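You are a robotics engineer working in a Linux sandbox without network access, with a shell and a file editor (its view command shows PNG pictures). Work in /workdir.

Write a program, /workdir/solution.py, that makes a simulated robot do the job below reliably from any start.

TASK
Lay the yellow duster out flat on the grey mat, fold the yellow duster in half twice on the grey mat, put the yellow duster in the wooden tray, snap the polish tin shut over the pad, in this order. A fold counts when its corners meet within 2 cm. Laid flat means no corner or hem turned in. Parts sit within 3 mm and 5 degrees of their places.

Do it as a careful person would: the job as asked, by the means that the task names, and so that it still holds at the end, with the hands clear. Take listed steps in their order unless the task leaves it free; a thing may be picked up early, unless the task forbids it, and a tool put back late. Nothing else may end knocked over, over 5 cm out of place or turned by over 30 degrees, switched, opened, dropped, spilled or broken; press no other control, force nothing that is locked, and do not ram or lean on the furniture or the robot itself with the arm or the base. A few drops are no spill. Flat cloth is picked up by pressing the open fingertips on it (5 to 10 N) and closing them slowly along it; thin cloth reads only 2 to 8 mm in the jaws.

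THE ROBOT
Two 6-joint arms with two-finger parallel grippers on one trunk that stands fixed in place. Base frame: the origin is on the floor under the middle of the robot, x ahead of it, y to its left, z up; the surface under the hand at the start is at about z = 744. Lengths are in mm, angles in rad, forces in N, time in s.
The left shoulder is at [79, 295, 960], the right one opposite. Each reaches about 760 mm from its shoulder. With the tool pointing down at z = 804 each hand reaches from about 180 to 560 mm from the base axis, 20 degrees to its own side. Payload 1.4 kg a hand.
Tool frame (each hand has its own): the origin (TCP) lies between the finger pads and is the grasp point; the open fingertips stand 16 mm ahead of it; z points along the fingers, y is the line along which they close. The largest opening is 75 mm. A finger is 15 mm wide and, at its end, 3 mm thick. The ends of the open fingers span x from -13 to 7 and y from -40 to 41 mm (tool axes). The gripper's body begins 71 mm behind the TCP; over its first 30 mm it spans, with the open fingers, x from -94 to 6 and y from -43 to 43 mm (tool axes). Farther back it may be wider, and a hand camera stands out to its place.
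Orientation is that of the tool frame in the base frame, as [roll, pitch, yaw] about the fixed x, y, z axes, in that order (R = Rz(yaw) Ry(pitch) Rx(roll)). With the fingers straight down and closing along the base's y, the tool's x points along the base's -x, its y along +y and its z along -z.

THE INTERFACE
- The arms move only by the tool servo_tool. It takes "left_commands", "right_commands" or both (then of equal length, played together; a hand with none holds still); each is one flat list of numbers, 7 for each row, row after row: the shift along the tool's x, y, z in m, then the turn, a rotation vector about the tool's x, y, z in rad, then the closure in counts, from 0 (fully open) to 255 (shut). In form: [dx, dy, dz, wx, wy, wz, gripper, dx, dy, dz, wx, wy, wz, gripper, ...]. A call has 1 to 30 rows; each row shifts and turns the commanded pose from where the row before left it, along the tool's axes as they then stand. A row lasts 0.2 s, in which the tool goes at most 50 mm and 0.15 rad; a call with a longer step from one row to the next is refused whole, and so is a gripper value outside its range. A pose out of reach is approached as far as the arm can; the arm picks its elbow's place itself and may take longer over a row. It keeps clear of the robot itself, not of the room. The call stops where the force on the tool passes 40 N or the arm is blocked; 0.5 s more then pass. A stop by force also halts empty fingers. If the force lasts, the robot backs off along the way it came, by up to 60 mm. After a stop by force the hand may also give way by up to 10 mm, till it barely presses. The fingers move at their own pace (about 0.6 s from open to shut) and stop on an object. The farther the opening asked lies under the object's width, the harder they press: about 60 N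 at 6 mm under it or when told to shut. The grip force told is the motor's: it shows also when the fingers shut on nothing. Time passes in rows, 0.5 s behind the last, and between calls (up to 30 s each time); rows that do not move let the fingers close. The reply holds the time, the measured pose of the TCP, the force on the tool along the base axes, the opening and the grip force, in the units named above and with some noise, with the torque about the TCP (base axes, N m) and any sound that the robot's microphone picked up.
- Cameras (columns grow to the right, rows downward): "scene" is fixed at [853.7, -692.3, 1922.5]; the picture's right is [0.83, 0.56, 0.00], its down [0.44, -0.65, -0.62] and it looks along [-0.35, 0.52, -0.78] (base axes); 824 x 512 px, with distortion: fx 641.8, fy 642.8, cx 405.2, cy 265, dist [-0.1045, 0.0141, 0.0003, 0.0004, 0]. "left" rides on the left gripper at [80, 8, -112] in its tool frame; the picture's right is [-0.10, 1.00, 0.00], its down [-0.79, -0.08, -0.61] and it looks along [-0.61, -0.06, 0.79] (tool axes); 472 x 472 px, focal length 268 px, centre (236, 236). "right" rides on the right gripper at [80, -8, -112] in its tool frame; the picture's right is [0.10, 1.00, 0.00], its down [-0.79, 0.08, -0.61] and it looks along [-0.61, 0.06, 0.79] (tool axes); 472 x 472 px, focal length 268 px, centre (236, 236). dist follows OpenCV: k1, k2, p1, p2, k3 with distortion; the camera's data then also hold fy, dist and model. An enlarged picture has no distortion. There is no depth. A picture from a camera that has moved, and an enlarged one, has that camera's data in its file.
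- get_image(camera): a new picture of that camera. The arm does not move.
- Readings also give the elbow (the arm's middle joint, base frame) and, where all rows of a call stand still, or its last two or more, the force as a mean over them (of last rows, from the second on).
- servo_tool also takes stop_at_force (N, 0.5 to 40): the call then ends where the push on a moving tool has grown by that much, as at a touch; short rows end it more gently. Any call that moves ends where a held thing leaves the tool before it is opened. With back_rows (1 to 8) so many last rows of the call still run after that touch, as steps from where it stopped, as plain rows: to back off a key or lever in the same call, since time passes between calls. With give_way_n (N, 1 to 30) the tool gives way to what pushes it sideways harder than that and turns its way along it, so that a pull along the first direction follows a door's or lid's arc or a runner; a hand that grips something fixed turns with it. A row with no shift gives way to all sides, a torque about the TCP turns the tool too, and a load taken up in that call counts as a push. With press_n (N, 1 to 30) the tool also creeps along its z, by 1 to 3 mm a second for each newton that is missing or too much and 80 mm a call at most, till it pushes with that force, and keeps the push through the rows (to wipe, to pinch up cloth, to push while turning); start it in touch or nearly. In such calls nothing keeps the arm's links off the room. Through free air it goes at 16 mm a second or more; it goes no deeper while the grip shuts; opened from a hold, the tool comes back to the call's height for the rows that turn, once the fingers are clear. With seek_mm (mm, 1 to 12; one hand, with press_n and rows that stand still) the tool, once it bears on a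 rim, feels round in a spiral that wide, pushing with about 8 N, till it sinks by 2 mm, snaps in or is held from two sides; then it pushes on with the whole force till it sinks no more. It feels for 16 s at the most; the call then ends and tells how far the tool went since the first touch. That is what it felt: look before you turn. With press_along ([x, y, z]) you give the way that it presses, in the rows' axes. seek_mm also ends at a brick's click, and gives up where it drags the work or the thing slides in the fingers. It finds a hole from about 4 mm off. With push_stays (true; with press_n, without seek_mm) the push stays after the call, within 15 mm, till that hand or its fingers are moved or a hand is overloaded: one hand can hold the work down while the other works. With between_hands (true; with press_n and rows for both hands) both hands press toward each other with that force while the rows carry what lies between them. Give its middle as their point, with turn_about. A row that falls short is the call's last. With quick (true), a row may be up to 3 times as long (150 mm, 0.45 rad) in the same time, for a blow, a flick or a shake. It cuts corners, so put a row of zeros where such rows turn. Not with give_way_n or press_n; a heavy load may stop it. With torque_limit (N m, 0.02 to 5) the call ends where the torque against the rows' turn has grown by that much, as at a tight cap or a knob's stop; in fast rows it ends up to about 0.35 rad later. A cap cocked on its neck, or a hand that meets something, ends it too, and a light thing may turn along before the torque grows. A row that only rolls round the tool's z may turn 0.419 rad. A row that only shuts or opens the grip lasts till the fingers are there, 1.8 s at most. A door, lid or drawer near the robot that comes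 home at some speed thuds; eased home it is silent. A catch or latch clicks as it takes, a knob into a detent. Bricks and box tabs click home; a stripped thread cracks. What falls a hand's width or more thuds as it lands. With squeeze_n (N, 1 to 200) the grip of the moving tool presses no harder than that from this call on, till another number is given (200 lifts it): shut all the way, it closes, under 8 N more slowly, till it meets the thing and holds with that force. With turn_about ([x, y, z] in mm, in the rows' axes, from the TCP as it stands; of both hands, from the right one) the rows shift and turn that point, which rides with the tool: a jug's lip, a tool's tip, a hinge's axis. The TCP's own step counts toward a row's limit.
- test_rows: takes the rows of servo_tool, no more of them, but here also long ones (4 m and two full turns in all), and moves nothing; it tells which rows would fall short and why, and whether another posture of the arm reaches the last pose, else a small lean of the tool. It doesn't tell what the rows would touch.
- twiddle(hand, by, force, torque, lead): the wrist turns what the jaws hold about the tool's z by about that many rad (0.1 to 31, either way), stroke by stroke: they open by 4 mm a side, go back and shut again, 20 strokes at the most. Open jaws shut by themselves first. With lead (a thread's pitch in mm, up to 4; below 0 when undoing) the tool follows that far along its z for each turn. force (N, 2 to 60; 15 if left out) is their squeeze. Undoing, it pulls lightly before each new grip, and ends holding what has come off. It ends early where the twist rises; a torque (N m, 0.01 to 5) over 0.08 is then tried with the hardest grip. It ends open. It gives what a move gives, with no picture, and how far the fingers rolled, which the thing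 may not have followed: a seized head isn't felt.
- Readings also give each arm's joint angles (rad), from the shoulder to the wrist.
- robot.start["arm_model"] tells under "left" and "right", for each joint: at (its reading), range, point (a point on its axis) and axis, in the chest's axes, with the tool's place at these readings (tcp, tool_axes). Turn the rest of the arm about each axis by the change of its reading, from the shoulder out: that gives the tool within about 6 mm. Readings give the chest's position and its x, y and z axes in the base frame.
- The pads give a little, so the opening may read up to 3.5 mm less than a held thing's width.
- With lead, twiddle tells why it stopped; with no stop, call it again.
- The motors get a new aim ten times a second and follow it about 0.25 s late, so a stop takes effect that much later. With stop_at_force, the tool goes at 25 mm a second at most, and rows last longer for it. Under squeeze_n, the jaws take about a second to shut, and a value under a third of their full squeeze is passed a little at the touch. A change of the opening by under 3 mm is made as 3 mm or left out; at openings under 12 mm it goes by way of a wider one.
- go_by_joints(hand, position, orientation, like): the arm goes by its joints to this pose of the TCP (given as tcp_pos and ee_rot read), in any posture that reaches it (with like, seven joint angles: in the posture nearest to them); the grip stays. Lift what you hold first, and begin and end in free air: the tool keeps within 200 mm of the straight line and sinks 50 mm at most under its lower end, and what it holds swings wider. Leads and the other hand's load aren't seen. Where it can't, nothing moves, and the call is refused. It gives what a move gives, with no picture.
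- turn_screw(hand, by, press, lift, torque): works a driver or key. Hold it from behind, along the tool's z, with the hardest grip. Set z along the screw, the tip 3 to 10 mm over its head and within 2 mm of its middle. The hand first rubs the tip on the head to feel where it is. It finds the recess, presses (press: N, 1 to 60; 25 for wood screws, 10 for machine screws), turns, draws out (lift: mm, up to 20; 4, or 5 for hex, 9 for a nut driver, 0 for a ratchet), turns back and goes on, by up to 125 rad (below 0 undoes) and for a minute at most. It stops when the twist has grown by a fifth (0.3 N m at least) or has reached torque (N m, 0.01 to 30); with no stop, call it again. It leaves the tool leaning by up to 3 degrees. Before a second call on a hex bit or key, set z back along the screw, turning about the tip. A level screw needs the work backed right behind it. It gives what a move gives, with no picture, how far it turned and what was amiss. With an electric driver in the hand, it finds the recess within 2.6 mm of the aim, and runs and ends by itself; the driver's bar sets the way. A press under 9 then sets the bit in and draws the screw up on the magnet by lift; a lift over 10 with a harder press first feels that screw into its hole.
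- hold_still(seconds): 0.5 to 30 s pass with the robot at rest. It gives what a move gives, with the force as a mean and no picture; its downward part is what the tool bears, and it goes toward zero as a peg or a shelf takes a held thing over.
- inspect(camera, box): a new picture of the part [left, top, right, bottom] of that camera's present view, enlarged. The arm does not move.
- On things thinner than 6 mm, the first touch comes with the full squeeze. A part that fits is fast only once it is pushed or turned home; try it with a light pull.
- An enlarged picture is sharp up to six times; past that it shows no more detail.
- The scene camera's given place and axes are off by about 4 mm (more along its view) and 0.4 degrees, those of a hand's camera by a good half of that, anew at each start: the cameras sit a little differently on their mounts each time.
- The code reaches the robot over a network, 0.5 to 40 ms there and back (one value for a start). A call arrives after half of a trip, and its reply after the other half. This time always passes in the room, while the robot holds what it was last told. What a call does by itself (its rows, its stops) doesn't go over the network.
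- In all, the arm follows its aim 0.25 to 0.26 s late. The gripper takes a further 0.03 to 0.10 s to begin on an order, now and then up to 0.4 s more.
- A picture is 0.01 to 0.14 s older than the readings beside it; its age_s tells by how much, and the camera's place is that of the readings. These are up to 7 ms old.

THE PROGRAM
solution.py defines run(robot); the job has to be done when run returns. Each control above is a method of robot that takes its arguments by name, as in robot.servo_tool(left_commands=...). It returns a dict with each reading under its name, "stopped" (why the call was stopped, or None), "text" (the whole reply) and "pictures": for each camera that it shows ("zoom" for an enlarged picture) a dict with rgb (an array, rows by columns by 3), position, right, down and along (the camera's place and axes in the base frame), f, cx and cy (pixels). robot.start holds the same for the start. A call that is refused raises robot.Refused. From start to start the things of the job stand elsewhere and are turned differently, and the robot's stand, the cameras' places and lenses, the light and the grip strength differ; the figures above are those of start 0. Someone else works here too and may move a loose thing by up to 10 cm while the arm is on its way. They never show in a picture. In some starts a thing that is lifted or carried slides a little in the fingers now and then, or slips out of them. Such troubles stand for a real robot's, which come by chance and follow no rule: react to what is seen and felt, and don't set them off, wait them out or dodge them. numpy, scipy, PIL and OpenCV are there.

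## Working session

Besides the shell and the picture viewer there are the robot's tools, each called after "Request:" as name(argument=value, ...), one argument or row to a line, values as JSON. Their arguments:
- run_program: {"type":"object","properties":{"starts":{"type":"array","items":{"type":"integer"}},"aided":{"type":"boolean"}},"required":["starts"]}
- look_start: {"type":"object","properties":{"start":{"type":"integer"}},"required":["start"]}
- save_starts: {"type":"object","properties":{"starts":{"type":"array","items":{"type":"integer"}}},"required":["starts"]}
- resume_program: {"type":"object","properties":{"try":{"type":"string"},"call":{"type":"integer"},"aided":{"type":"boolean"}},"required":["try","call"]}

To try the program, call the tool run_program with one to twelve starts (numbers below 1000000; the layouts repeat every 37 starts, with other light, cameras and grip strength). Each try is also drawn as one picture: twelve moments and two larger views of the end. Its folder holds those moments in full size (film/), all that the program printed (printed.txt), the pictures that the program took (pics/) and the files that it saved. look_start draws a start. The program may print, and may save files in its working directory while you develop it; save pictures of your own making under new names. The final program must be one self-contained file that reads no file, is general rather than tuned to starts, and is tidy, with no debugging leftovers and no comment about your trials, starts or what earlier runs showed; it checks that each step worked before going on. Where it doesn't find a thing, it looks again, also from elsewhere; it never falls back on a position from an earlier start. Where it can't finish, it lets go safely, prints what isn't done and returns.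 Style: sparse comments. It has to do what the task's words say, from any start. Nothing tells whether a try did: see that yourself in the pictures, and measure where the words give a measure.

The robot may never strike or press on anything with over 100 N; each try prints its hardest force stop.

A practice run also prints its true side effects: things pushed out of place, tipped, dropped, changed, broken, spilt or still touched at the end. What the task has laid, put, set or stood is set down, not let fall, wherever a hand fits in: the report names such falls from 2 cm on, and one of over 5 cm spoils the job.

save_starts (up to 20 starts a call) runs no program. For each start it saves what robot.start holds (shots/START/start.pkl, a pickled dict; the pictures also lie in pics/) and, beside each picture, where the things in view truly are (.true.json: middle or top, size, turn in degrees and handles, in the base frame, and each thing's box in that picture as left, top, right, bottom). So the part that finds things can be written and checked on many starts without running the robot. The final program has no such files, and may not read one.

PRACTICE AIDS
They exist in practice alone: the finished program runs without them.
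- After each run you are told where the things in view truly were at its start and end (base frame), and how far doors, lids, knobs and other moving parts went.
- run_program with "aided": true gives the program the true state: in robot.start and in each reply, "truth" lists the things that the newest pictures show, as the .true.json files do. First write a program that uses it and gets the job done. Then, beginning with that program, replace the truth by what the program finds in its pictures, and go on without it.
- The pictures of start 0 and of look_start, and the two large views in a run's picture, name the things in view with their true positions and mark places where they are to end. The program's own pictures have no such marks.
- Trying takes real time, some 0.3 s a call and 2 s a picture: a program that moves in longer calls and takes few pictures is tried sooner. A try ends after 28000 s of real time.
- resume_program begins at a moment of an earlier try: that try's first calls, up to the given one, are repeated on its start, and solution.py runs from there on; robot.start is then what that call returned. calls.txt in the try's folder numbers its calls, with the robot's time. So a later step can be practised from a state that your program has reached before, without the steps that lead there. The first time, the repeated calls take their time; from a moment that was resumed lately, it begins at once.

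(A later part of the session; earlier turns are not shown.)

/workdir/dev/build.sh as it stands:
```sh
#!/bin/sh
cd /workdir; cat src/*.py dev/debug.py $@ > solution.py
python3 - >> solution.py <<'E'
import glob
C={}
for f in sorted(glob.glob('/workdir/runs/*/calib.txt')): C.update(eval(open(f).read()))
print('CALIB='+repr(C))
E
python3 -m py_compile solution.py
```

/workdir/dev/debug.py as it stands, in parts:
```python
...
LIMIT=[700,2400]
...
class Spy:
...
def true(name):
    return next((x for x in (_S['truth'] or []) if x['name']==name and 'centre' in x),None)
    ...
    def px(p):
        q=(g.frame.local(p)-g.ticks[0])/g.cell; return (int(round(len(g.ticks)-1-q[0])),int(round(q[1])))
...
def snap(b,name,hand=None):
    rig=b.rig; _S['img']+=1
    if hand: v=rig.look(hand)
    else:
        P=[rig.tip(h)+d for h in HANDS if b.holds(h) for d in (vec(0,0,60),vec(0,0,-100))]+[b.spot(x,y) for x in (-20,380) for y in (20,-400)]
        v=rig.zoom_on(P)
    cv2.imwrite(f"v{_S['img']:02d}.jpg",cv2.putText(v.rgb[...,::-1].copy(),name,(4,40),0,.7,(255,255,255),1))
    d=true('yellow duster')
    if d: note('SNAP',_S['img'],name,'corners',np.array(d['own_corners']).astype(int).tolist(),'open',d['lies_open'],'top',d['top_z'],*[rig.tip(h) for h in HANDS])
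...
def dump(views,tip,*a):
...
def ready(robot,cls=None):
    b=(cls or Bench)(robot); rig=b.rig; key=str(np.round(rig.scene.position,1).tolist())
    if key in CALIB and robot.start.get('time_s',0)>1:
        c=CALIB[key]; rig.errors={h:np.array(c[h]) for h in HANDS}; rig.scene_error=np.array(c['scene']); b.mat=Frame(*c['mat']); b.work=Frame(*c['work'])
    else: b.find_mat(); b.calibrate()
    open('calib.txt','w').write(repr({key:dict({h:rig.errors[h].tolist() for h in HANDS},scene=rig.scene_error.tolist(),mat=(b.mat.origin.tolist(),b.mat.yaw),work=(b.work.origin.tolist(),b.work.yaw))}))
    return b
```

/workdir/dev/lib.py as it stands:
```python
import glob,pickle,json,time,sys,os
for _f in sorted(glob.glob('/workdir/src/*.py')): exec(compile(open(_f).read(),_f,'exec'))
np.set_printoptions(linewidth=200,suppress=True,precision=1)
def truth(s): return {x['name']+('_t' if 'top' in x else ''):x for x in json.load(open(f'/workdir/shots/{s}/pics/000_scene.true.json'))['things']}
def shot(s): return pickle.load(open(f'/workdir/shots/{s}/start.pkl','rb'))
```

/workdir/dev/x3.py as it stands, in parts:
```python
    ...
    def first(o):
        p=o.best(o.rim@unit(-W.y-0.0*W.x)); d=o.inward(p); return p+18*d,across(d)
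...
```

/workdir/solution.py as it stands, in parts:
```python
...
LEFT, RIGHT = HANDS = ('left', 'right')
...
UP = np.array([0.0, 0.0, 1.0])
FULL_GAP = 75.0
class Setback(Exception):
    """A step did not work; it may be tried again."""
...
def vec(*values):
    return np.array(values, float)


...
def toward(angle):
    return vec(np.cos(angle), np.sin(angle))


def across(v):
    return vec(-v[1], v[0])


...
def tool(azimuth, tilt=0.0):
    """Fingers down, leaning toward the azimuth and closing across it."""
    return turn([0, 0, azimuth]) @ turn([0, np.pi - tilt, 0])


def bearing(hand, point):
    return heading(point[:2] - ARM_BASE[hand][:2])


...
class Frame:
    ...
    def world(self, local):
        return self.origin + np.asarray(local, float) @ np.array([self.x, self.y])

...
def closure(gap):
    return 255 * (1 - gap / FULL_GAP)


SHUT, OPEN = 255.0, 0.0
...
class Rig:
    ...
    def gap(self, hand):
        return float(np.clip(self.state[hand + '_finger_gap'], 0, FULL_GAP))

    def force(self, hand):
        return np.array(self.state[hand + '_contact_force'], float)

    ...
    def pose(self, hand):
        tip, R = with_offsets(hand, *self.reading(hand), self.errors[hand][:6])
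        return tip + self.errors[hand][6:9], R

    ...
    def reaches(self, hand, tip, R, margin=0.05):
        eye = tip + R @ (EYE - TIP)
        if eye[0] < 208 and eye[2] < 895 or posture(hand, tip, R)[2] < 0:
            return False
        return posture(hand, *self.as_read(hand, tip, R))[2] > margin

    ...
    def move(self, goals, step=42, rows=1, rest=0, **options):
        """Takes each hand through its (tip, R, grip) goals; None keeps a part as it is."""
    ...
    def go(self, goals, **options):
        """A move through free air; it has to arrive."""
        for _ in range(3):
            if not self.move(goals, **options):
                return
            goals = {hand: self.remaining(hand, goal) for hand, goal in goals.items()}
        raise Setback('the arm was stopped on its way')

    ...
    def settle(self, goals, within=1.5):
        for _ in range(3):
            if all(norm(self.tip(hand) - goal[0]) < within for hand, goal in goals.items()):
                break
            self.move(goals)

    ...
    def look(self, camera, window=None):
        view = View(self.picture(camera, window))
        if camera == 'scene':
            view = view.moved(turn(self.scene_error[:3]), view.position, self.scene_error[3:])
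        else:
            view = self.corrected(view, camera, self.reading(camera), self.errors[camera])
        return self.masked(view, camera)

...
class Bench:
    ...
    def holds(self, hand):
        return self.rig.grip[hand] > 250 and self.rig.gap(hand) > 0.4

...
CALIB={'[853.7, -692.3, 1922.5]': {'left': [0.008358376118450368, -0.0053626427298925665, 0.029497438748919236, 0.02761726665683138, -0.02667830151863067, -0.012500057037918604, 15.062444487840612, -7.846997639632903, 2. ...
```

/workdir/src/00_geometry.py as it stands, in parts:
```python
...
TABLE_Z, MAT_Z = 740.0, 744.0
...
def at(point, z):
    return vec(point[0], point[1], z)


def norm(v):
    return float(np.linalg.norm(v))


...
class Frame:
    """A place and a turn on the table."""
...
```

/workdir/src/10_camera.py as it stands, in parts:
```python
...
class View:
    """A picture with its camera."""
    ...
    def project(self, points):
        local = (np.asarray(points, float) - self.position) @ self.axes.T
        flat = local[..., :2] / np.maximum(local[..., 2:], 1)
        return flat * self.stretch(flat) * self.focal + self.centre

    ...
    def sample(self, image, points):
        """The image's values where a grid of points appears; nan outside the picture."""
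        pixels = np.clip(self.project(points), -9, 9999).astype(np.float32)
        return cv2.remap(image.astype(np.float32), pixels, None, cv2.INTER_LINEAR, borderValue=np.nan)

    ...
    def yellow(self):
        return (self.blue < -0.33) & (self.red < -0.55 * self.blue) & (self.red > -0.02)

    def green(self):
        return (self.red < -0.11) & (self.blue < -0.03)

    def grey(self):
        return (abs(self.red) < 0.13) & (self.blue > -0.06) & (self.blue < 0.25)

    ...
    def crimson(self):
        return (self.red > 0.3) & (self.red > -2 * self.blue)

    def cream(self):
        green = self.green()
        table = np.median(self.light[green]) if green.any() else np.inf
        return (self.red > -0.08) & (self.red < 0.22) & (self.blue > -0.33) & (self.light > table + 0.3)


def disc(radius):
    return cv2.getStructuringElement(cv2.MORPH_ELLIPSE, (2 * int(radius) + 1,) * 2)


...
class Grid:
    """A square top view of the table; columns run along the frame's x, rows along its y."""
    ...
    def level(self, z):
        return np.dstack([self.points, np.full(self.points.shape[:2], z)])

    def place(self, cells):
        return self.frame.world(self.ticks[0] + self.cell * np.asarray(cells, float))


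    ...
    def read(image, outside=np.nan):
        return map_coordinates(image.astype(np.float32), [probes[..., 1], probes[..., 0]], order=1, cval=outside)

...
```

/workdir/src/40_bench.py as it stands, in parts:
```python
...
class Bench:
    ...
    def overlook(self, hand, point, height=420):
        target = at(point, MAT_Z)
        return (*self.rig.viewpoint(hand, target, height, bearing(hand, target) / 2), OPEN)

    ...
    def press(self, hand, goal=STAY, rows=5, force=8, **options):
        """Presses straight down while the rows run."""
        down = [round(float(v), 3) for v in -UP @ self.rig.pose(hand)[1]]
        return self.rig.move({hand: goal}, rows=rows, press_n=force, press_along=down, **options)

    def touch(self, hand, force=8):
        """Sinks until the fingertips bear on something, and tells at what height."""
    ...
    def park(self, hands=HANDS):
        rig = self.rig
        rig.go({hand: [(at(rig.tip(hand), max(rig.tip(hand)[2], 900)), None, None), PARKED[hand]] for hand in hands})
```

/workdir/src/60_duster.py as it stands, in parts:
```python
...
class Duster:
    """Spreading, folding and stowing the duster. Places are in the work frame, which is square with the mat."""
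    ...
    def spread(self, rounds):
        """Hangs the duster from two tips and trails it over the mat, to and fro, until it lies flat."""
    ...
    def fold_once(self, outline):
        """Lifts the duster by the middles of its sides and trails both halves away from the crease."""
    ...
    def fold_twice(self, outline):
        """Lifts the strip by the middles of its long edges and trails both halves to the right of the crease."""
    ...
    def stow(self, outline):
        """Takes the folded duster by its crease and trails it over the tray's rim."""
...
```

View /workdir/view/a.jpg

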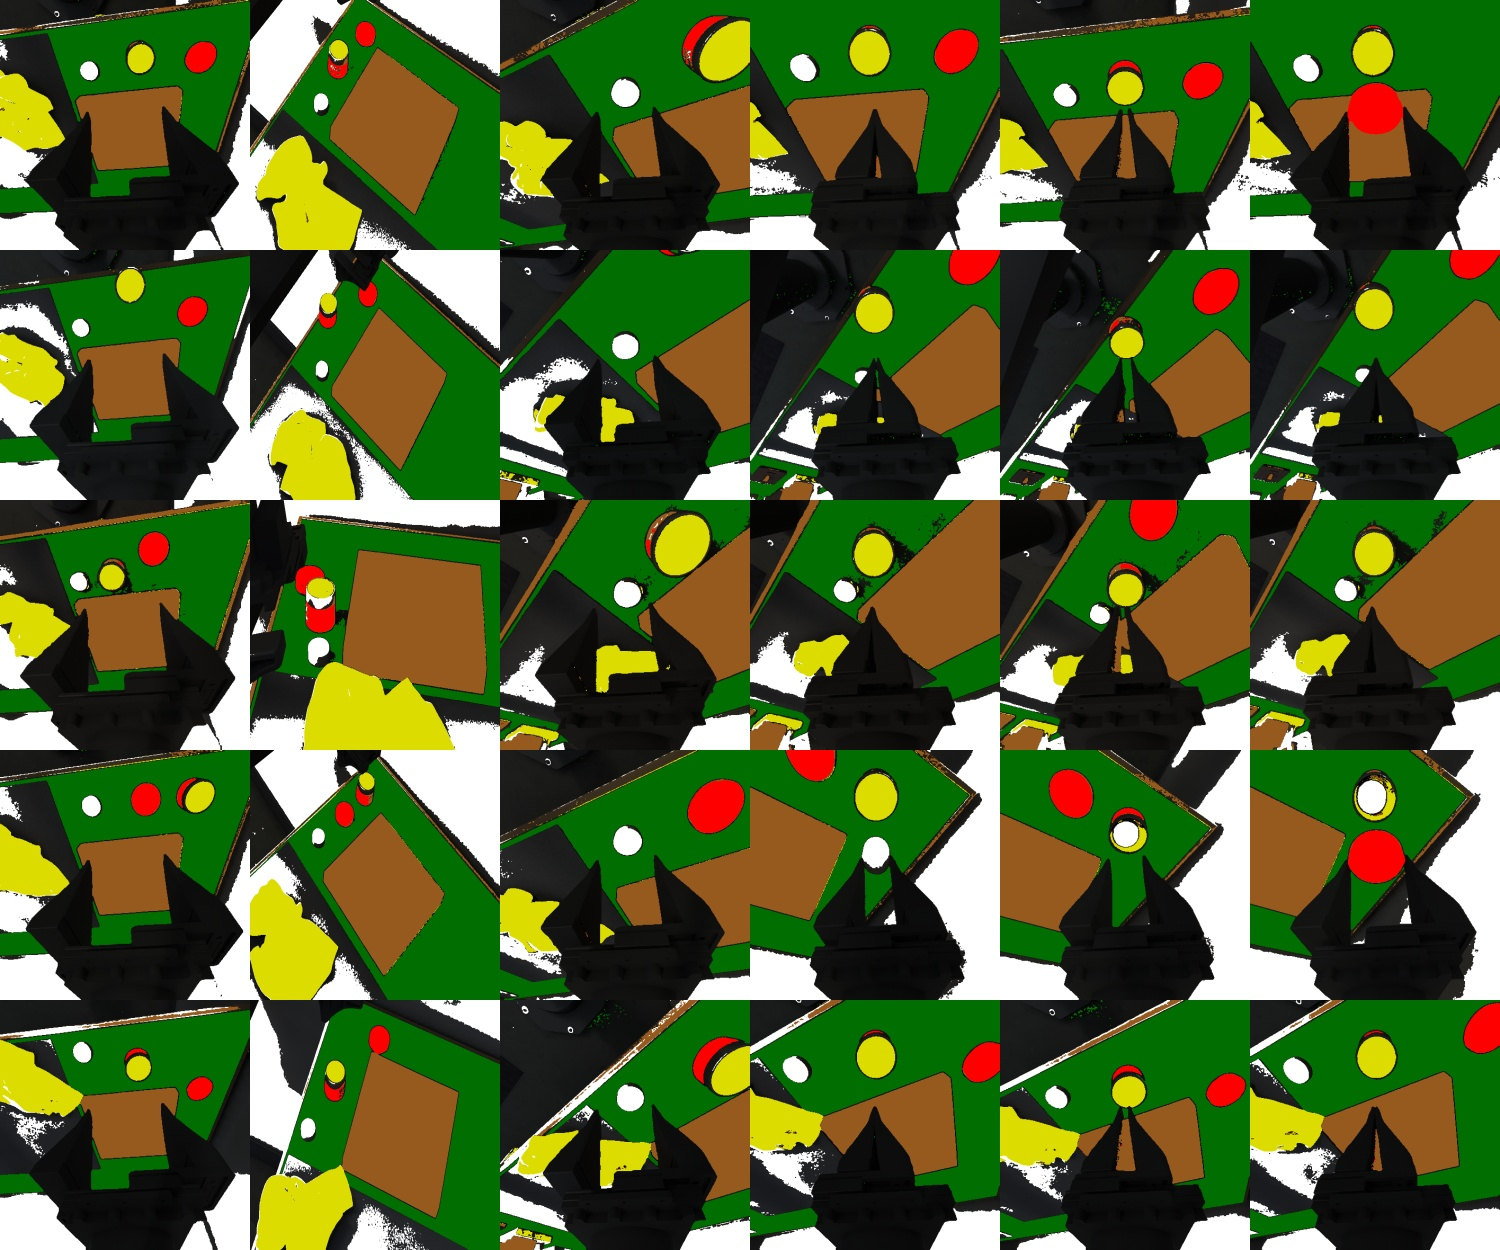

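```bash
cd /workdir; cat > src/70_tin.py <<'E'
# ---------------------------------------------------------------- the polish tin

class Round:
    """An upright round thing; its colour shows on its top and as far as the skirt reaches down from it."""

    def __init__(self, name, radius, height, colour, skirt=0):
        self.name, self.radius, self.height, self.colour, self.skirt = name, radius, height, colour, skirt

    def match(self, view, guess, top, reach, cell, band):
        """The place within reach of the guess where the thing's outline shows best, and how well (at most 1)."""
        eye = view.position
        shrink = (eye[2] - top) / (eye[2] - top + self.skirt)
        foot = (eye[:2] - guess) * (1 - shrink)
        small = Grid(Frame((0, 0), 0), cell * np.ceil((self.radius + norm(foot) + band) / cell), cell)
        beyond = np.min([np.linalg.norm(small.points - share * foot, axis=2) - self.radius * (1 + share * (shrink - 1))
                         for share in np.linspace(0, 1, 7)], axis=0)
        kernel = (np.clip(-beyond / cell, -0.5, 0.5) * (abs(beyond) < band)).astype(np.float32)
        kernel /= 2 * np.where(kernel > 0, kernel[kernel > 0].sum(), -kernel[kernel < 0].sum())
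        grid = Grid(Frame(guess, 0), reach + small.ticks[-1], cell)
        signs = np.where(view.hidden & ~self.colour(view), 0, 2.0 * self.colour(view) - 1)
        score = cv2.matchTemplate(np.nan_to_num(view.sample(signs, grid.level(top))), kernel, cv2.TM_CCORR)
        _, best, _, cells = cv2.minMaxLoc(score)
        return grid.place(np.add(cells, len(kernel) // 2)), best

    def locate(self, view, guess, foot=TABLE_Z, reach=120):
        """The thing's centre, or None."""
        top = foot + self.height
        centre, _ = self.match(view, guess, top, reach, 2, 14)
        centre, _ = self.match(view, centre, top, 10, 1, 8)
        centre, score = self.match(view, centre, top, 4, 0.25, 5)
        note('  locate', self.name, centre, float(score))
        return centre if score > 0.55 else None


PAD = Round('pad', 19, 17, View.cream, 4)
LID = Round('lid', 29, 13, View.crimson, 13)
TIN = Round('tin', 25.5, 46, View.yellow)
FILLED_TIN = Round('tin', 25.5, 46, lambda view: view.yellow() | view.cream())
POLISH_Z, SHUT_LID_Z = TABLE_Z + 26, TABLE_Z + 35


E
cat > dev/t10.py <<'E'
import pickle,glob,sys
exec(open('/workdir/dev/lib.py').read())
SC=[0]
def note(*a): SC[0]=a[-1]
def load(f):
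    d=pickle.load(open(f,'rb')); v=View(dict(rgb=d['rgb'],position=d['position'],right=d['axes'][0],down=d['axes'][1],along=d['axes'][2],f=d['focal'][0],fy=d['focal'][1],cx=d['centre'][0]+.5,cy=d['centre'][1]+.5,dist=d['dist'])); v.hidden=d['hidden']; return v,d
names={'pad':'round pad','lid':'polish tin lid','tin':'polish tin'}
for s in (2,3,11,16,18):
    for k in (1,2,3,4,5,7,8,11,13,15,17,18,23):
        v,d=load(f'/workdir/runs/015_start{s}/k{k:02d}.pkl'); T={x['name']:x for x in d['truth'] if 'centre' in x}; out=[]
        things={1:(PAD,TIN,LID),2:(PAD,TIN,LID),3:(PAD,),4:(PAD,),5:(PAD,),7:(TIN,PAD),8:(TIN,),11:(FILLED_TIN,PAD),13:(LID,),15:(LID,),17:(FILLED_TIN,LID),18:(FILLED_TIN,),23:(LID,)}[k]
        for th in things:
            t=T.get(names[th.name])
            if not t: continue
            c=np.array(t['centre'][:2]); g=d['mat']+[-100,430] if k<3 else c+[5,-8]
            p=th.locate(v,g,t['foot_top_z'][0],260 if k<3 else 30)
            out.append(f"{th.name} {None if p is None else p-c} {SC[0]:.2f}")
            if th is PAD and k==3: px=v.project(at(c,757)).astype(int); out.append(f'[col {v.red[px[1],px[0]]:.2f} {v.blue[px[1],px[0]]:.2f} {v.light[px[1],px[0]]-np.median(v.light[v.green()]):.2f}]')
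        print(d['tag'],*out,end=' | ')
    print('\n')
E
python3 dev/t10.py
```

```text
over pad [-1.9 -3.6] 0.91 tin [ 0.8 -3.1] 0.77 lid [-0.7 -5.1] 0.71 | scene pad [ 1.3 -3.6] 0.76 tin [ 2.8 -2.6] 0.83 lid [ 4.3 -5.9] 0.58 | pad pad [-2.2 -2.8] 0.87 [col 0.04 -0.13 0.66] | pad_zoom pad [-2.5 -3. ] 0.86 | pad_held pad [-1.8 -4. ] 0.91 | tin_pad tin [ 1.  -3.5] 0.85 pad [-1.8 -4.8] 0.85 | tin_pad_zoom tin [ 0.5 -3.8] 0.91 | tin_filled tin [ 1.  -2.2] 0.77 pad [-2.2 -3.2] 0.83 | lid lid [ 0. -5.] 0.74 | lid_held lid [-0.2 -3.8] 0.62 | tin_lid tin [ 1.2 -2.8] 0.84 lid [-0.5 -4. ] 0.63 | tin_lid_zoom tin [ 0.8 -2.8] 0.93 | shut lid [-2.8 -3.8] 0.79 | 

over pad [ 4.2 -8.4] 0.85 tin [ 7.  -9.6] 0.66 lid [  5.  -12.1] 0.66 | scene pad [-1.  -8.6] 0.78 tin [-0.  -8.1] 0.83 lid None 0.49 | pad pad [ 6. -8.] 0.76 [col -0.01 -0.08 0.62] | pad_zoom pad [ 5.5 -7.5] 0.78 | pad_held pad [ 5.5 -9.5] 0.82 | tin_pad tin [ 7.5 -9. ] 0.69 pad None 0.25 | tin_pad_zoom tin [ 7.5 -9. ] 0.79 | tin_filled tin [ 7.5 -8.8] 0.60 pad None 0.09 | lid lid [ 4.5 -9.8] 0.61 | lid_held lid [  3.2 -10. ] 0.66 | tin_lid tin [ 7.2 -7.5] 0.70 lid None 0.39 | tin_lid_zoom tin [ 7.  -7.5] 0.84 | shut lid [  2.  -12.8] 0.56 | 

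over pad [ 2.3 -5.5] 0.85 tin [ 4. -5.] 0.77 lid [ 1.  -5.5] 0.86 | scene pad [-5.7 -1. ] 0.72 tin [-6.2 -0.8] 0.61 lid None 0.43 | pad pad [ 4.5 -2.5] 0.82 [col 0.08 -0.17 0.74] | pad_zoom pad [ 4.2 -2.5] 0.78 | pad_held pad [ 4.  -4.2] 0.86 | tin_pad tin [ 5.8 -3.2] 0.79 pad [ 3.8 -2.8] 0.82 | tin_pad_zoom tin [ 5.  -3.2] 0.87 | tin_filled tin [ 6.  -3.8] 0.70 pad [ 3.5 -3. ] 0.64 | lid lid [ 2.5 -4.2] 0.65 | lid_held lid [ 2.2 -4.2] 0.72 | tin_lid tin [ 5. -3.] 0.79 lid None 0.07 | tin_lid_zoom tin [ 5.2 -3.2] 0.89 | shut lid [ 2.5 -4.2] 0.57 | 

over pad [-4.3 -1.5] 0.92 tin [-3.5 -0.5] 0.76 lid [-3.5 -0.8] 0.83 | scene pad [ 0.2 -1.3] 0.82 tin [-0.  -0.3] 0.68 lid [ 2.2 -1.5] 0.61 | pad pad [-3.5  0. ] 0.89 [col 0.04 -0.14 0.66] | pad_zoom pad [-3.5 -0.2] 0.89 | pad_held pad None 0.35 | tin_pad tin [-3.2 -1.5] 0.93 pad None 0.35 | tin_pad_zoom tin [-3.5 -1.8] 0.98 | tin_filled tin None 0.54 pad [-3.8 -2.2] 0.74 | lid lid [-3.2 -2. ] 0.76 | lid_held lid [-1.  -1.8] 0.65 | tin_lid tin [-4.5 -2. ] 0.59 lid [-3.8 -1.8] 0.65 | tin_lid_zoom tin [-4.5 -2. ] 0.72 | shut lid [-3.8 -4. ] 0.81 | 

over pad [ 5.8 -2.2] 0.87 tin [ 7.3 -1.9] 0.74 lid [ 6.3 -5.2] 0.66 | scene pad [ 3.5 -3.7] 0.82 tin [ 3.8 -2.7] 0.72 lid [ 5.  -5.7] 0.68 | pad pad [6.8 0. ] 0.85 [col 0.02 -0.09 0.77] | pad_zoom pad [6.5 0.2] 0.84 | pad_held pad [ 5.8 -1.5] 0.78 | tin_pad tin [ 8.  -0.5] 0.81 pad [7.  0.2] 0.83 | tin_pad_zoom tin [ 7.8 -0.5] 0.87 | tin_filled tin [9.8 0.5] 0.70 pad [8.5 0.8] 0.78 | lid lid [8.5 0.2] 0.72 | lid_held lid [9.2 1.5] 0.83 | tin_lid tin [8.2 0.2] 0.81 lid None 0.50 | tin_lid_zoom tin [7.5 0.2] 0.87 | shut lid None 0.52 | 
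```

```bash
cd /workdir; cat > dev/t11.py <<'E'
exec(open('/workdir/dev/t10.py').read().split("for s in (2,3")[0])
for s in (2,3,11,16,18):
    for k,th in ((3,PAD),(5,PAD),(7,TIN),(11,FILLED_TIN),(13,LID),(15,LID),(23,LID)):
        v,d=load(f'/workdir/runs/015_start{s}/k{k:02d}.pkl'); T={x['name']:x for x in d['truth'] if 'centre' in x}; t=T.get(names[th.name]); c=np.array(t['centre'][:2]); r0=th.radius; res=[]
        for dr in np.arange(-4,4.1,1):
            th.radius=r0+dr; p=th.locate(v,c,t['foot_top_z'][0],30); res.append((round(SC[0],2),float(dr)))
        th.radius=r0; print(d['tag'],max(res),end=' | ')
    print()
ims=[]
for k in (6,8,12,16,18):
    v,d=load(f'/workdir/runs/015_start16/k{k:02d}.pkl'); im=v.rgb[...,::-1].copy(); m=im//2
    for mk,c in ((v.hidden,(90,0,0)),(v.yellow(),(0,220,220)),(v.crimson(),(0,0,255)),(v.cream(),(255,255,255))): m[mk]=c
    ims.append(cv2.resize(np.vstack([im,m]),(300,600),interpolation=cv2.INTER_AREA))
cv2.imwrite('/workdir/view/a.jpg',np.hstack(ims))
E
python3 dev/t11.py
```

```text
pad (0.91, -1.0) | pad_held (0.91, 0.0) | tin_pad (0.95, -1.0) | tin_filled (0.85, -1.0) | lid (0.92, -1.0) | lid_held (0.76, -1.0) | shut (0.79, 0.0) | 
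pad (0.93, -1.0) | pad_held (0.94, -1.0) | tin_pad (0.91, -2.0) | tin_filled (0.79, -2.0) | lid (0.94, -2.0) | lid_held (0.92, -2.0) | shut (0.93, -2.0) | 
pad (0.91, -1.0) | pad_held (0.89, -1.0) | tin_pad (0.95, -1.0) | tin_filled (0.82, -1.0) | lid (0.88, -2.0) | lid_held (0.88, -1.0) | shut (0.63, -1.0) | 
pad (0.89, 0.0) | pad_held (0.55, -4.0) | tin_pad (0.93, 0.0) | tin_filled (0.69, -2.0) | lid (0.94, -1.0) | lid_held (0.77, -1.0) | shut (0.81, 0.0) | 
pad (0.89, -1.0) | pad_held (0.78, 0.0) | tin_pad (0.96, -1.0) | tin_filled (0.83, -1.0) | lid (0.91, -1.0) | lid_held (0.95, -1.0) | shut (0.65, -2.0) | 
```

View /workdir/view/a.jpg

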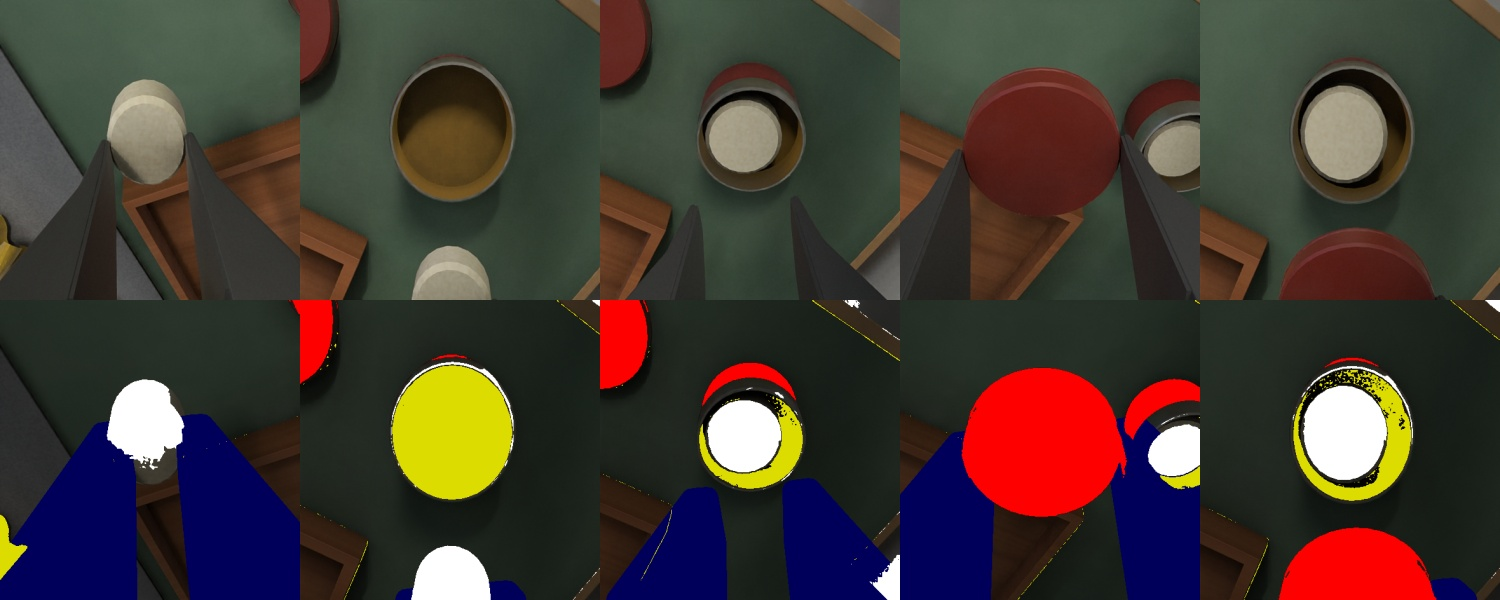

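```bash
cd /workdir; python3 - <<'E'
def sub(f,a,b):
    s=open(f).read(); assert s.count(a)==1,(f,a,s.count(a)); open(f,'w').write(s.replace(a,b))
f='src/10_camera.py'
s=open(f).read(); a=s.index("    def cream(self):"); b=s.index("def disc(")
s=s[:a]+'''    def shine(self):
        """How much lighter each place is than the table top."""
        green = self.green()
        return self.light - np.median(self.light[green] if green.any() else self.light)

    def cream(self, least=0.4):
        return (self.red > -0.08) & (self.red < 0.22) & (self.blue > -0.33) & (self.blue < -0.01) & (self.shine() > least)

    def inside_tin(self):
        return self.yellow() | self.cream() | (self.shine() < -0.8) & ~self.green() & ~self.crimson()


'''+s[b:]
open(f,'w').write(s)
f='src/70_tin.py'
s=open(f).read(); a=s.index("PAD = Round")
s=s[:a].replace("score > 0.55","score > 0.5")+'''PAD = Round('pad', 18.3, 17, View.cream, 4)
HELD_PAD = Round('pad', 17.5, 17, lambda view: view.cream(-0.35), 15)
LID = Round('lid', 27.8, 13, View.crimson, 13)
TIN = Round('tin', 24.6, 46, View.yellow)
FILLED_TIN = Round('tin', 24.6, 46, View.inside_tin)
POLISH_LEVEL, SHUT_LEVEL = 26, 35


class Tin:
    """Putting the pad into the tin and the lid on it, with the left hand."""

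    def __init__(self, bench):
        self.bench, self.rig = bench, bench.rig
        self.sag = 0.0

    def find(self, *things):
        """Where these things stand on the table."""
        bench, rig = self.bench, self.rig
        places = {}
        for spot, height in (((-170, 410), 420), ((-90, 520), 380), ((-150, 250), 380), ((60, 450), 440), ((0, 100), 440)):
            rig.go({LEFT: bench.overlook(LEFT, bench.mat.world(spot), height)}, rest=1)
            view = rig.look(LEFT)
            keep(self, 'over', view)
            for thing in things:
                if places.get(thing) is None:
                    places[thing] = thing.locate(view, bench.mat.world(spot), reach=260)
            if all(places[thing] is not None for thing in things):
                return [places[thing] for thing in things]
        raise Setback(f'the {next(thing.name for thing in things if places[thing] is None)} is not in sight')

    def orientation(self, place, goal):
        """A hold that suits both places and leaves the fingers the most room beside the first."""
        rig = self.rig
        view = rig.look(LEFT)
        taken = ~(view.green() | view.grey())

        def crowding(azimuth):
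            spots = [at(place + toward(azimuth) * ahead + across(toward(azimuth)) * side, TABLE_Z + 15)
                     for ahead in (-12, 0, 12) for side in (-60, -50, -42, 42, 50, 60)]
            return np.nanmean(np.r_[view.sample(taken, np.array([spots]))[0], 0])

        def cost(option):
            azimuth, tilt = option
            return 4 * crowding(azimuth) + 4 * tilt + 0.4 * abs(azimuth - bearing(LEFT, place))

        for azimuth, tilt in sorted(itertools.product(np.arange(-1.9, 1.9, 0.1), np.arange(0, 0.5, 0.1)), key=cost):
            R = tool(azimuth, tilt)
            if all(rig.reaches(LEFT, at(point, z), R) for point in (place, goal) for z in (TABLE_Z, TABLE_Z + 120)):
                return R
        raise Setback('the tin or its parts are out of reach')

    def close_look(self, thing, place, R, foot=TABLE_Z):
        """Hovers beside the thing until it is seen to stay where it is."""
        rig = self.rig
        for _ in range(4):
            over = at(place, foot + thing.height + 62) - 45 * R[:, 0]
            rig.go({LEFT: (at(over, max(over[2], TABLE_Z + 85)), R, None)}, rest=1)
            view = rig.look(LEFT)
            keep(self, thing.name, view)
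            before, place = place, thing.locate(view, place, foot)
            if place is None:
                break
            if norm(place - before) < 15:
                return place, view
        raise Setback(f'the {thing.name} is not where it was')

    def pick(self, thing, place, R, opening, rise, squeeze):
        """Takes a thing from the table; tells how far its foot lies under the fingertips."""
        rig = self.rig
        rig.move({LEFT: (None, None, closure(opening))})
        place, _ = self.close_look(thing, place, R)
        rig.go({LEFT: [(at(place, TABLE_Z + 60), R, None), (at(place, TABLE_Z + 22), R, None)]}, step=30)
        rig.settle({LEFT: (at(place, TABLE_Z + 6), R, None)}, 1)
        table = self.bench.touch(LEFT)
        note('touch', thing.name, rig.tip(LEFT), rig.force(LEFT), place)
        if table > TABLE_Z + 10:
            raise Setback(f'the fingers do not get round the {thing.name}')
        self.sag = table - TABLE_Z
        rig.settle({LEFT: (at(place, table + rise), R, None)}, 1)
        rig.move({LEFT: (None, None, SHUT)}, rows=2, squeeze_n=squeeze)
        depth = rig.tip(LEFT)[2] - table
        note('held', thing.name, rig.gap(LEFT), 'depth', float(depth))
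        self.confirm(thing)
        rig.go({LEFT: (at(place, TABLE_Z + 110), R, None)}, step=30)
        self.confirm(thing)
        return depth

    def confirm(self, thing):
        if not -14 < self.rig.gap(LEFT) - 2 * thing.radius < 6:
            raise Setback(f'the {thing.name} is not in the fingers')

    def centre_over(self, held, depth, tin, place, R, level):
        """Brings the held thing's foot to this level, true to the tin; tells where the tin stands."""
        rig = self.rig
        place, view = self.close_look(tin, place, R)
        self.confirm(held)
        tip = rig.tip(LEFT)
        centre = held.locate(view, tip[:2], tip[2] - depth, 24)
        offset = vec(0, 0) if centre is None else centre - tip[:2]
        note('in hand', held.name, offset, centre is not None, 'along x', float(offset @ R[:2, 0]))
        for height in (TIN.height + 16, level):
            rig.settle({LEFT: (at(place - offset, TABLE_Z + self.sag + height + depth), R, None)}, 0.8)
        self.confirm(held)
        return place

    def put_pad(self):
        rig = self.rig
        pad, tin = self.find(PAD, FILLED_TIN)
        if norm(pad - tin) < 25:
            return tin
        R = self.orientation(pad, tin)
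        depth = self.pick(PAD, pad, R, 58, 8, 10)
        tin = self.centre_over(HELD_PAD, depth, TIN, tin, R, POLISH_LEVEL + 7)
        note('pad down', rig.tip(LEFT), rig.force(LEFT), true('round pad'), true('polish tin'))
        rig.move({LEFT: (None, None, closure(42))}, rows=2)
        rig.go({LEFT: (rig.tip(LEFT) + 50 * UP, None, None)}, step=20)
        tin, view = self.close_look(FILLED_TIN, tin, R)
        pad = PAD.locate(view, tin, TABLE_Z + POLISH_LEVEL, 30)
        note('pad in', true('round pad'))
        if pad is None or norm(pad - tin) > 10:
            raise Setback('the pad does not lie in the tin')
        return tin

    def put_lid(self):
        rig = self.rig
        lid, tin = self.find(LID, FILLED_TIN)
        R = self.orientation(lid, tin)
        depth = self.pick(LID, lid, R, FULL_GAP, 3, 30)
        tin = self.centre_over(LID, depth, FILLED_TIN, tin, R, TIN.height + 5)
        self.bench.press(LEFT, rows=8, force=25, seek_mm=5)
        note('seek', rig.tip(LEFT), true('polish tin lid'), true('polish tin'))
        rig.move({LEFT: (None, None, OPEN)})
        rig.go({LEFT: (rig.tip(LEFT) + 50 * UP, None, None)}, step=25)
        return tin, R

    def press_home(self, tin, R):
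        """Presses on the lid's middle; its height tells whether it is home."""
        rig = self.rig
        lid, _ = self.close_look(LID, tin, R, TABLE_Z + SHUT_LEVEL)
        top = TABLE_Z + self.sag + SHUT_LEVEL + LID.height
        rig.go({LEFT: (at(lid, top + 40), R, closure(24))}, step=30)
        rig.settle({LEFT: (at(lid, top + 12), R, None)}, 1)
        self.bench.touch(LEFT)
        self.bench.press(LEFT, rows=8, force=30)
        proud = rig.tip(LEFT)[2] - top
        note('pressed', float(proud), rig.force(LEFT), true('polish tin lid'))
        rig.go({LEFT: (at(lid, top + 70), R, None)}, step=25)
        if abs(proud) > 6:
            raise Setback('the lid does not sit on the tin')

    def give_back(self):
        rig = self.rig
        rig.move({LEFT: (None, None, closure(min(rig.gap(LEFT) + 12, FULL_GAP)))})
        self.bench.park([LEFT])


'''
open(f,'w').write(s)
E
cat > src/80_run.py <<'E'
# ---------------------------------------------------------------- the job

def tried(times, step, recover):
    """Runs a step until it works."""
    for left in reversed(range(times)):
        try:
            return step()
        except Setback as setback:
            note('SETBACK', setback)
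            recover()
            if not left:
                raise


def do_duster(bench):
    duster = Duster(bench)

    def whole():
        duster.stow(duster.fold_twice(duster.fold_once(duster.spread(ROUNDS))))

    tried(TIMES, whole, duster.hands.give_back)


def do_tin(bench):
    tin = Tin(bench)
    bench.park([RIGHT])
    tried(4, tin.put_pad, tin.give_back)
    tried(4, lambda: tin.press_home(*tin.put_lid()), tin.give_back)
    bench.park()
E
cat >> dev/debug.py <<'E'
import random as _r
def variant(name,options):
    v=_r.choice(options); note('VARIANT',name,v); return v
def measure():
    d=true('yellow duster')
    if not d: return ''
    C=np.array(d['own_corners']); D=np.linalg.norm(C[:,None]-C,axis=2)+1e4*np.eye(4)
    return f"TRUE {C.astype(int).tolist()} pairs {np.sort(D,1)[:,0].round()} all {D[D<1e4].max():.0f} top {d['top_z']}"
def keep(t,tag,view):
    _S['img']+=1
    _p.dump(dict(tag=tag,rgb=view.rgb,position=view.position,axes=view.axes,focal=view.focal,centre=view.centre,dist=view.dist,hidden=view.hidden,truth=_S['truth'],pose=t.rig.pose(LEFT),gap=t.rig.gap(LEFT),mat=t.bench.mat.origin),open(f"k{_S['img']:02d}.pkl",'wb'))
    cv2.imwrite(f"k{_S['img']:02d}.jpg",view.rgb[...,::-1])
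E
python3 - <<'E'
s=open('/workdir/dev/debug.py').read()
s=s.replace('''    rig=b.rig; _S['img']+=1
    if hand: v=rig.look(hand)
    else:
        P=[rig.tip(h)+d for h in HANDS if b.holds(h) for d in (vec(0,0,60),vec(0,0,-100))]+[b.spot(x,y) for x in (-20,380) for y in (20,-400)]''','''    rig=b.rig; _S['img']+=1
    if hand: v=rig.look(hand)
    else:
        P=[rig.tip(h)+d for h in HANDS if b.hands.holds(h) for d in (vec(0,0,80),vec(0,0,-100))]+[at(b.bench.mat.world((x,y)),744) for x in (-200,100) for y in (220,-120)]''')
s=s.replace('''    if key in CALIB and robot.start.get('time_s',0)>1:''','''    _r.seed(key+str(robot.start.get('time_s',0))+str(_t.time()))
    if key in CALIB and robot.start.get('time_s',0)>1:''').replace("b.work=Frame(*c['work'])","b.work=Frame((0,0),b.mat.yaw)")
open('/workdir/dev/debug.py','w').write(s)
E
cat > dev/x9.py <<'E'
ROUNDS,TIMES=6,1
def main(robot):
    LIMIT[:]=[900,2400]
    b=ready(robot)
    try: do_duster(b)
    except Setback as e: note('GAVE UP',e); b.park()
    do_tin(b)
E
sed -i 's/things={1:/PAD_=PAD; things={1:/; s/5:(PAD,)/5:(HELD_PAD,)/' dev/t10.py; python3 dev/t10.py | grep -o -E '(^|\| )(over|pad_held|tin_filled|tin_lid|lid|lid_held|shut) [^|]*' | tr -d '\n' | sed 's/over/\nover/g'; dev/build.sh dev/x9.py; python3 -m pyflakes solution.py 2>&1 | head
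```

```text
over pad [-1.7 -3.6] 0.93 tin [ 0.6 -3.1] 0.92 lid [-0.7 -4.9] 0.90 | pad_held pad [-0.8 -4.5] 0.65 | tin_filled tin [ 0.2 -2.5] 0.86 pad [-1.8 -3.5] 0.87 | lid lid [ 0.5 -5. ] 0.93 | lid_held lid [ 0.  -3.2] 0.77 | tin_lid tin [ 0.8 -2.8] 0.95 lid [-0.8 -3.5] 0.76 | shut lid [-1.2 -4. ] 0.77 
over pad [ 4.5 -8.6] 0.88 tin [ 7.2 -9.1] 0.85 lid [  5.  -11.6] 0.89 | pad_held pad [ 6.2 -9.2] 0.83 | tin_filled tin [ 6.8 -8.2] 0.75 pad None 0.09 | lid lid [ 4.2 -9. ] 0.85 | lid_held lid [  4.5 -10. ] 0.89 | tin_lid tin [ 8. -8.] 0.89 lid None 0.44 | shut lid [  2.5 -11.8] 0.80 
over pad [ 2.5 -5.8] 0.88 tin [ 3.5 -5. ] 0.89 lid [ 1.  -5.5] 0.91 | pad_held pad [ 5.  -5.5] 0.66 | tin_filled tin [ 5.2 -3.8] 0.79 pad [ 4.  -3.8] 0.69 | lid lid [ 3.5 -4.8] 0.86 | lid_held lid [ 3.2 -4.8] 0.90 | tin_lid tin [ 5.5 -3. ] 0.87 lid None 0.07 | shut lid [ 3.5 -5.2] 0.63 
over pad [-4.3 -1.5] 0.93 tin [-3.5 -0.5] 0.93 lid [-3.8 -0.8] 0.92 | pad_held pad None 0.49 | tin_filled tin [-4. -2.] 0.78 pad [-3.8 -2.2] 0.80 | lid lid [-3. -2.] 0.95 | lid_held lid [-1.5 -2. ] 0.77 | tin_lid tin [-4. -2.] 0.83 lid [-4. -2.] 0.79 | shut lid [-2.8 -3.2] 0.77 
over pad [ 6.  -2.4] 0.91 tin [ 7.  -1.9] 0.91 lid [ 6.3 -4.9] 0.87 | pad_held pad [ 6.  -1.2] 0.72 | tin_filled tin [8.8 0.5] 0.83 pad [8.8 0.2] 0.86 | lid lid [8.2 0.2] 0.93 | lid_held lid [9.2 1.5] 0.93 | tin_lid tin [8.  0.2] 0.96 lid [ 7.5 -2.5] 0.59 | shut lid [ 8.8 -3. ] 0.63 
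python3.13: No module named pyflakes
```

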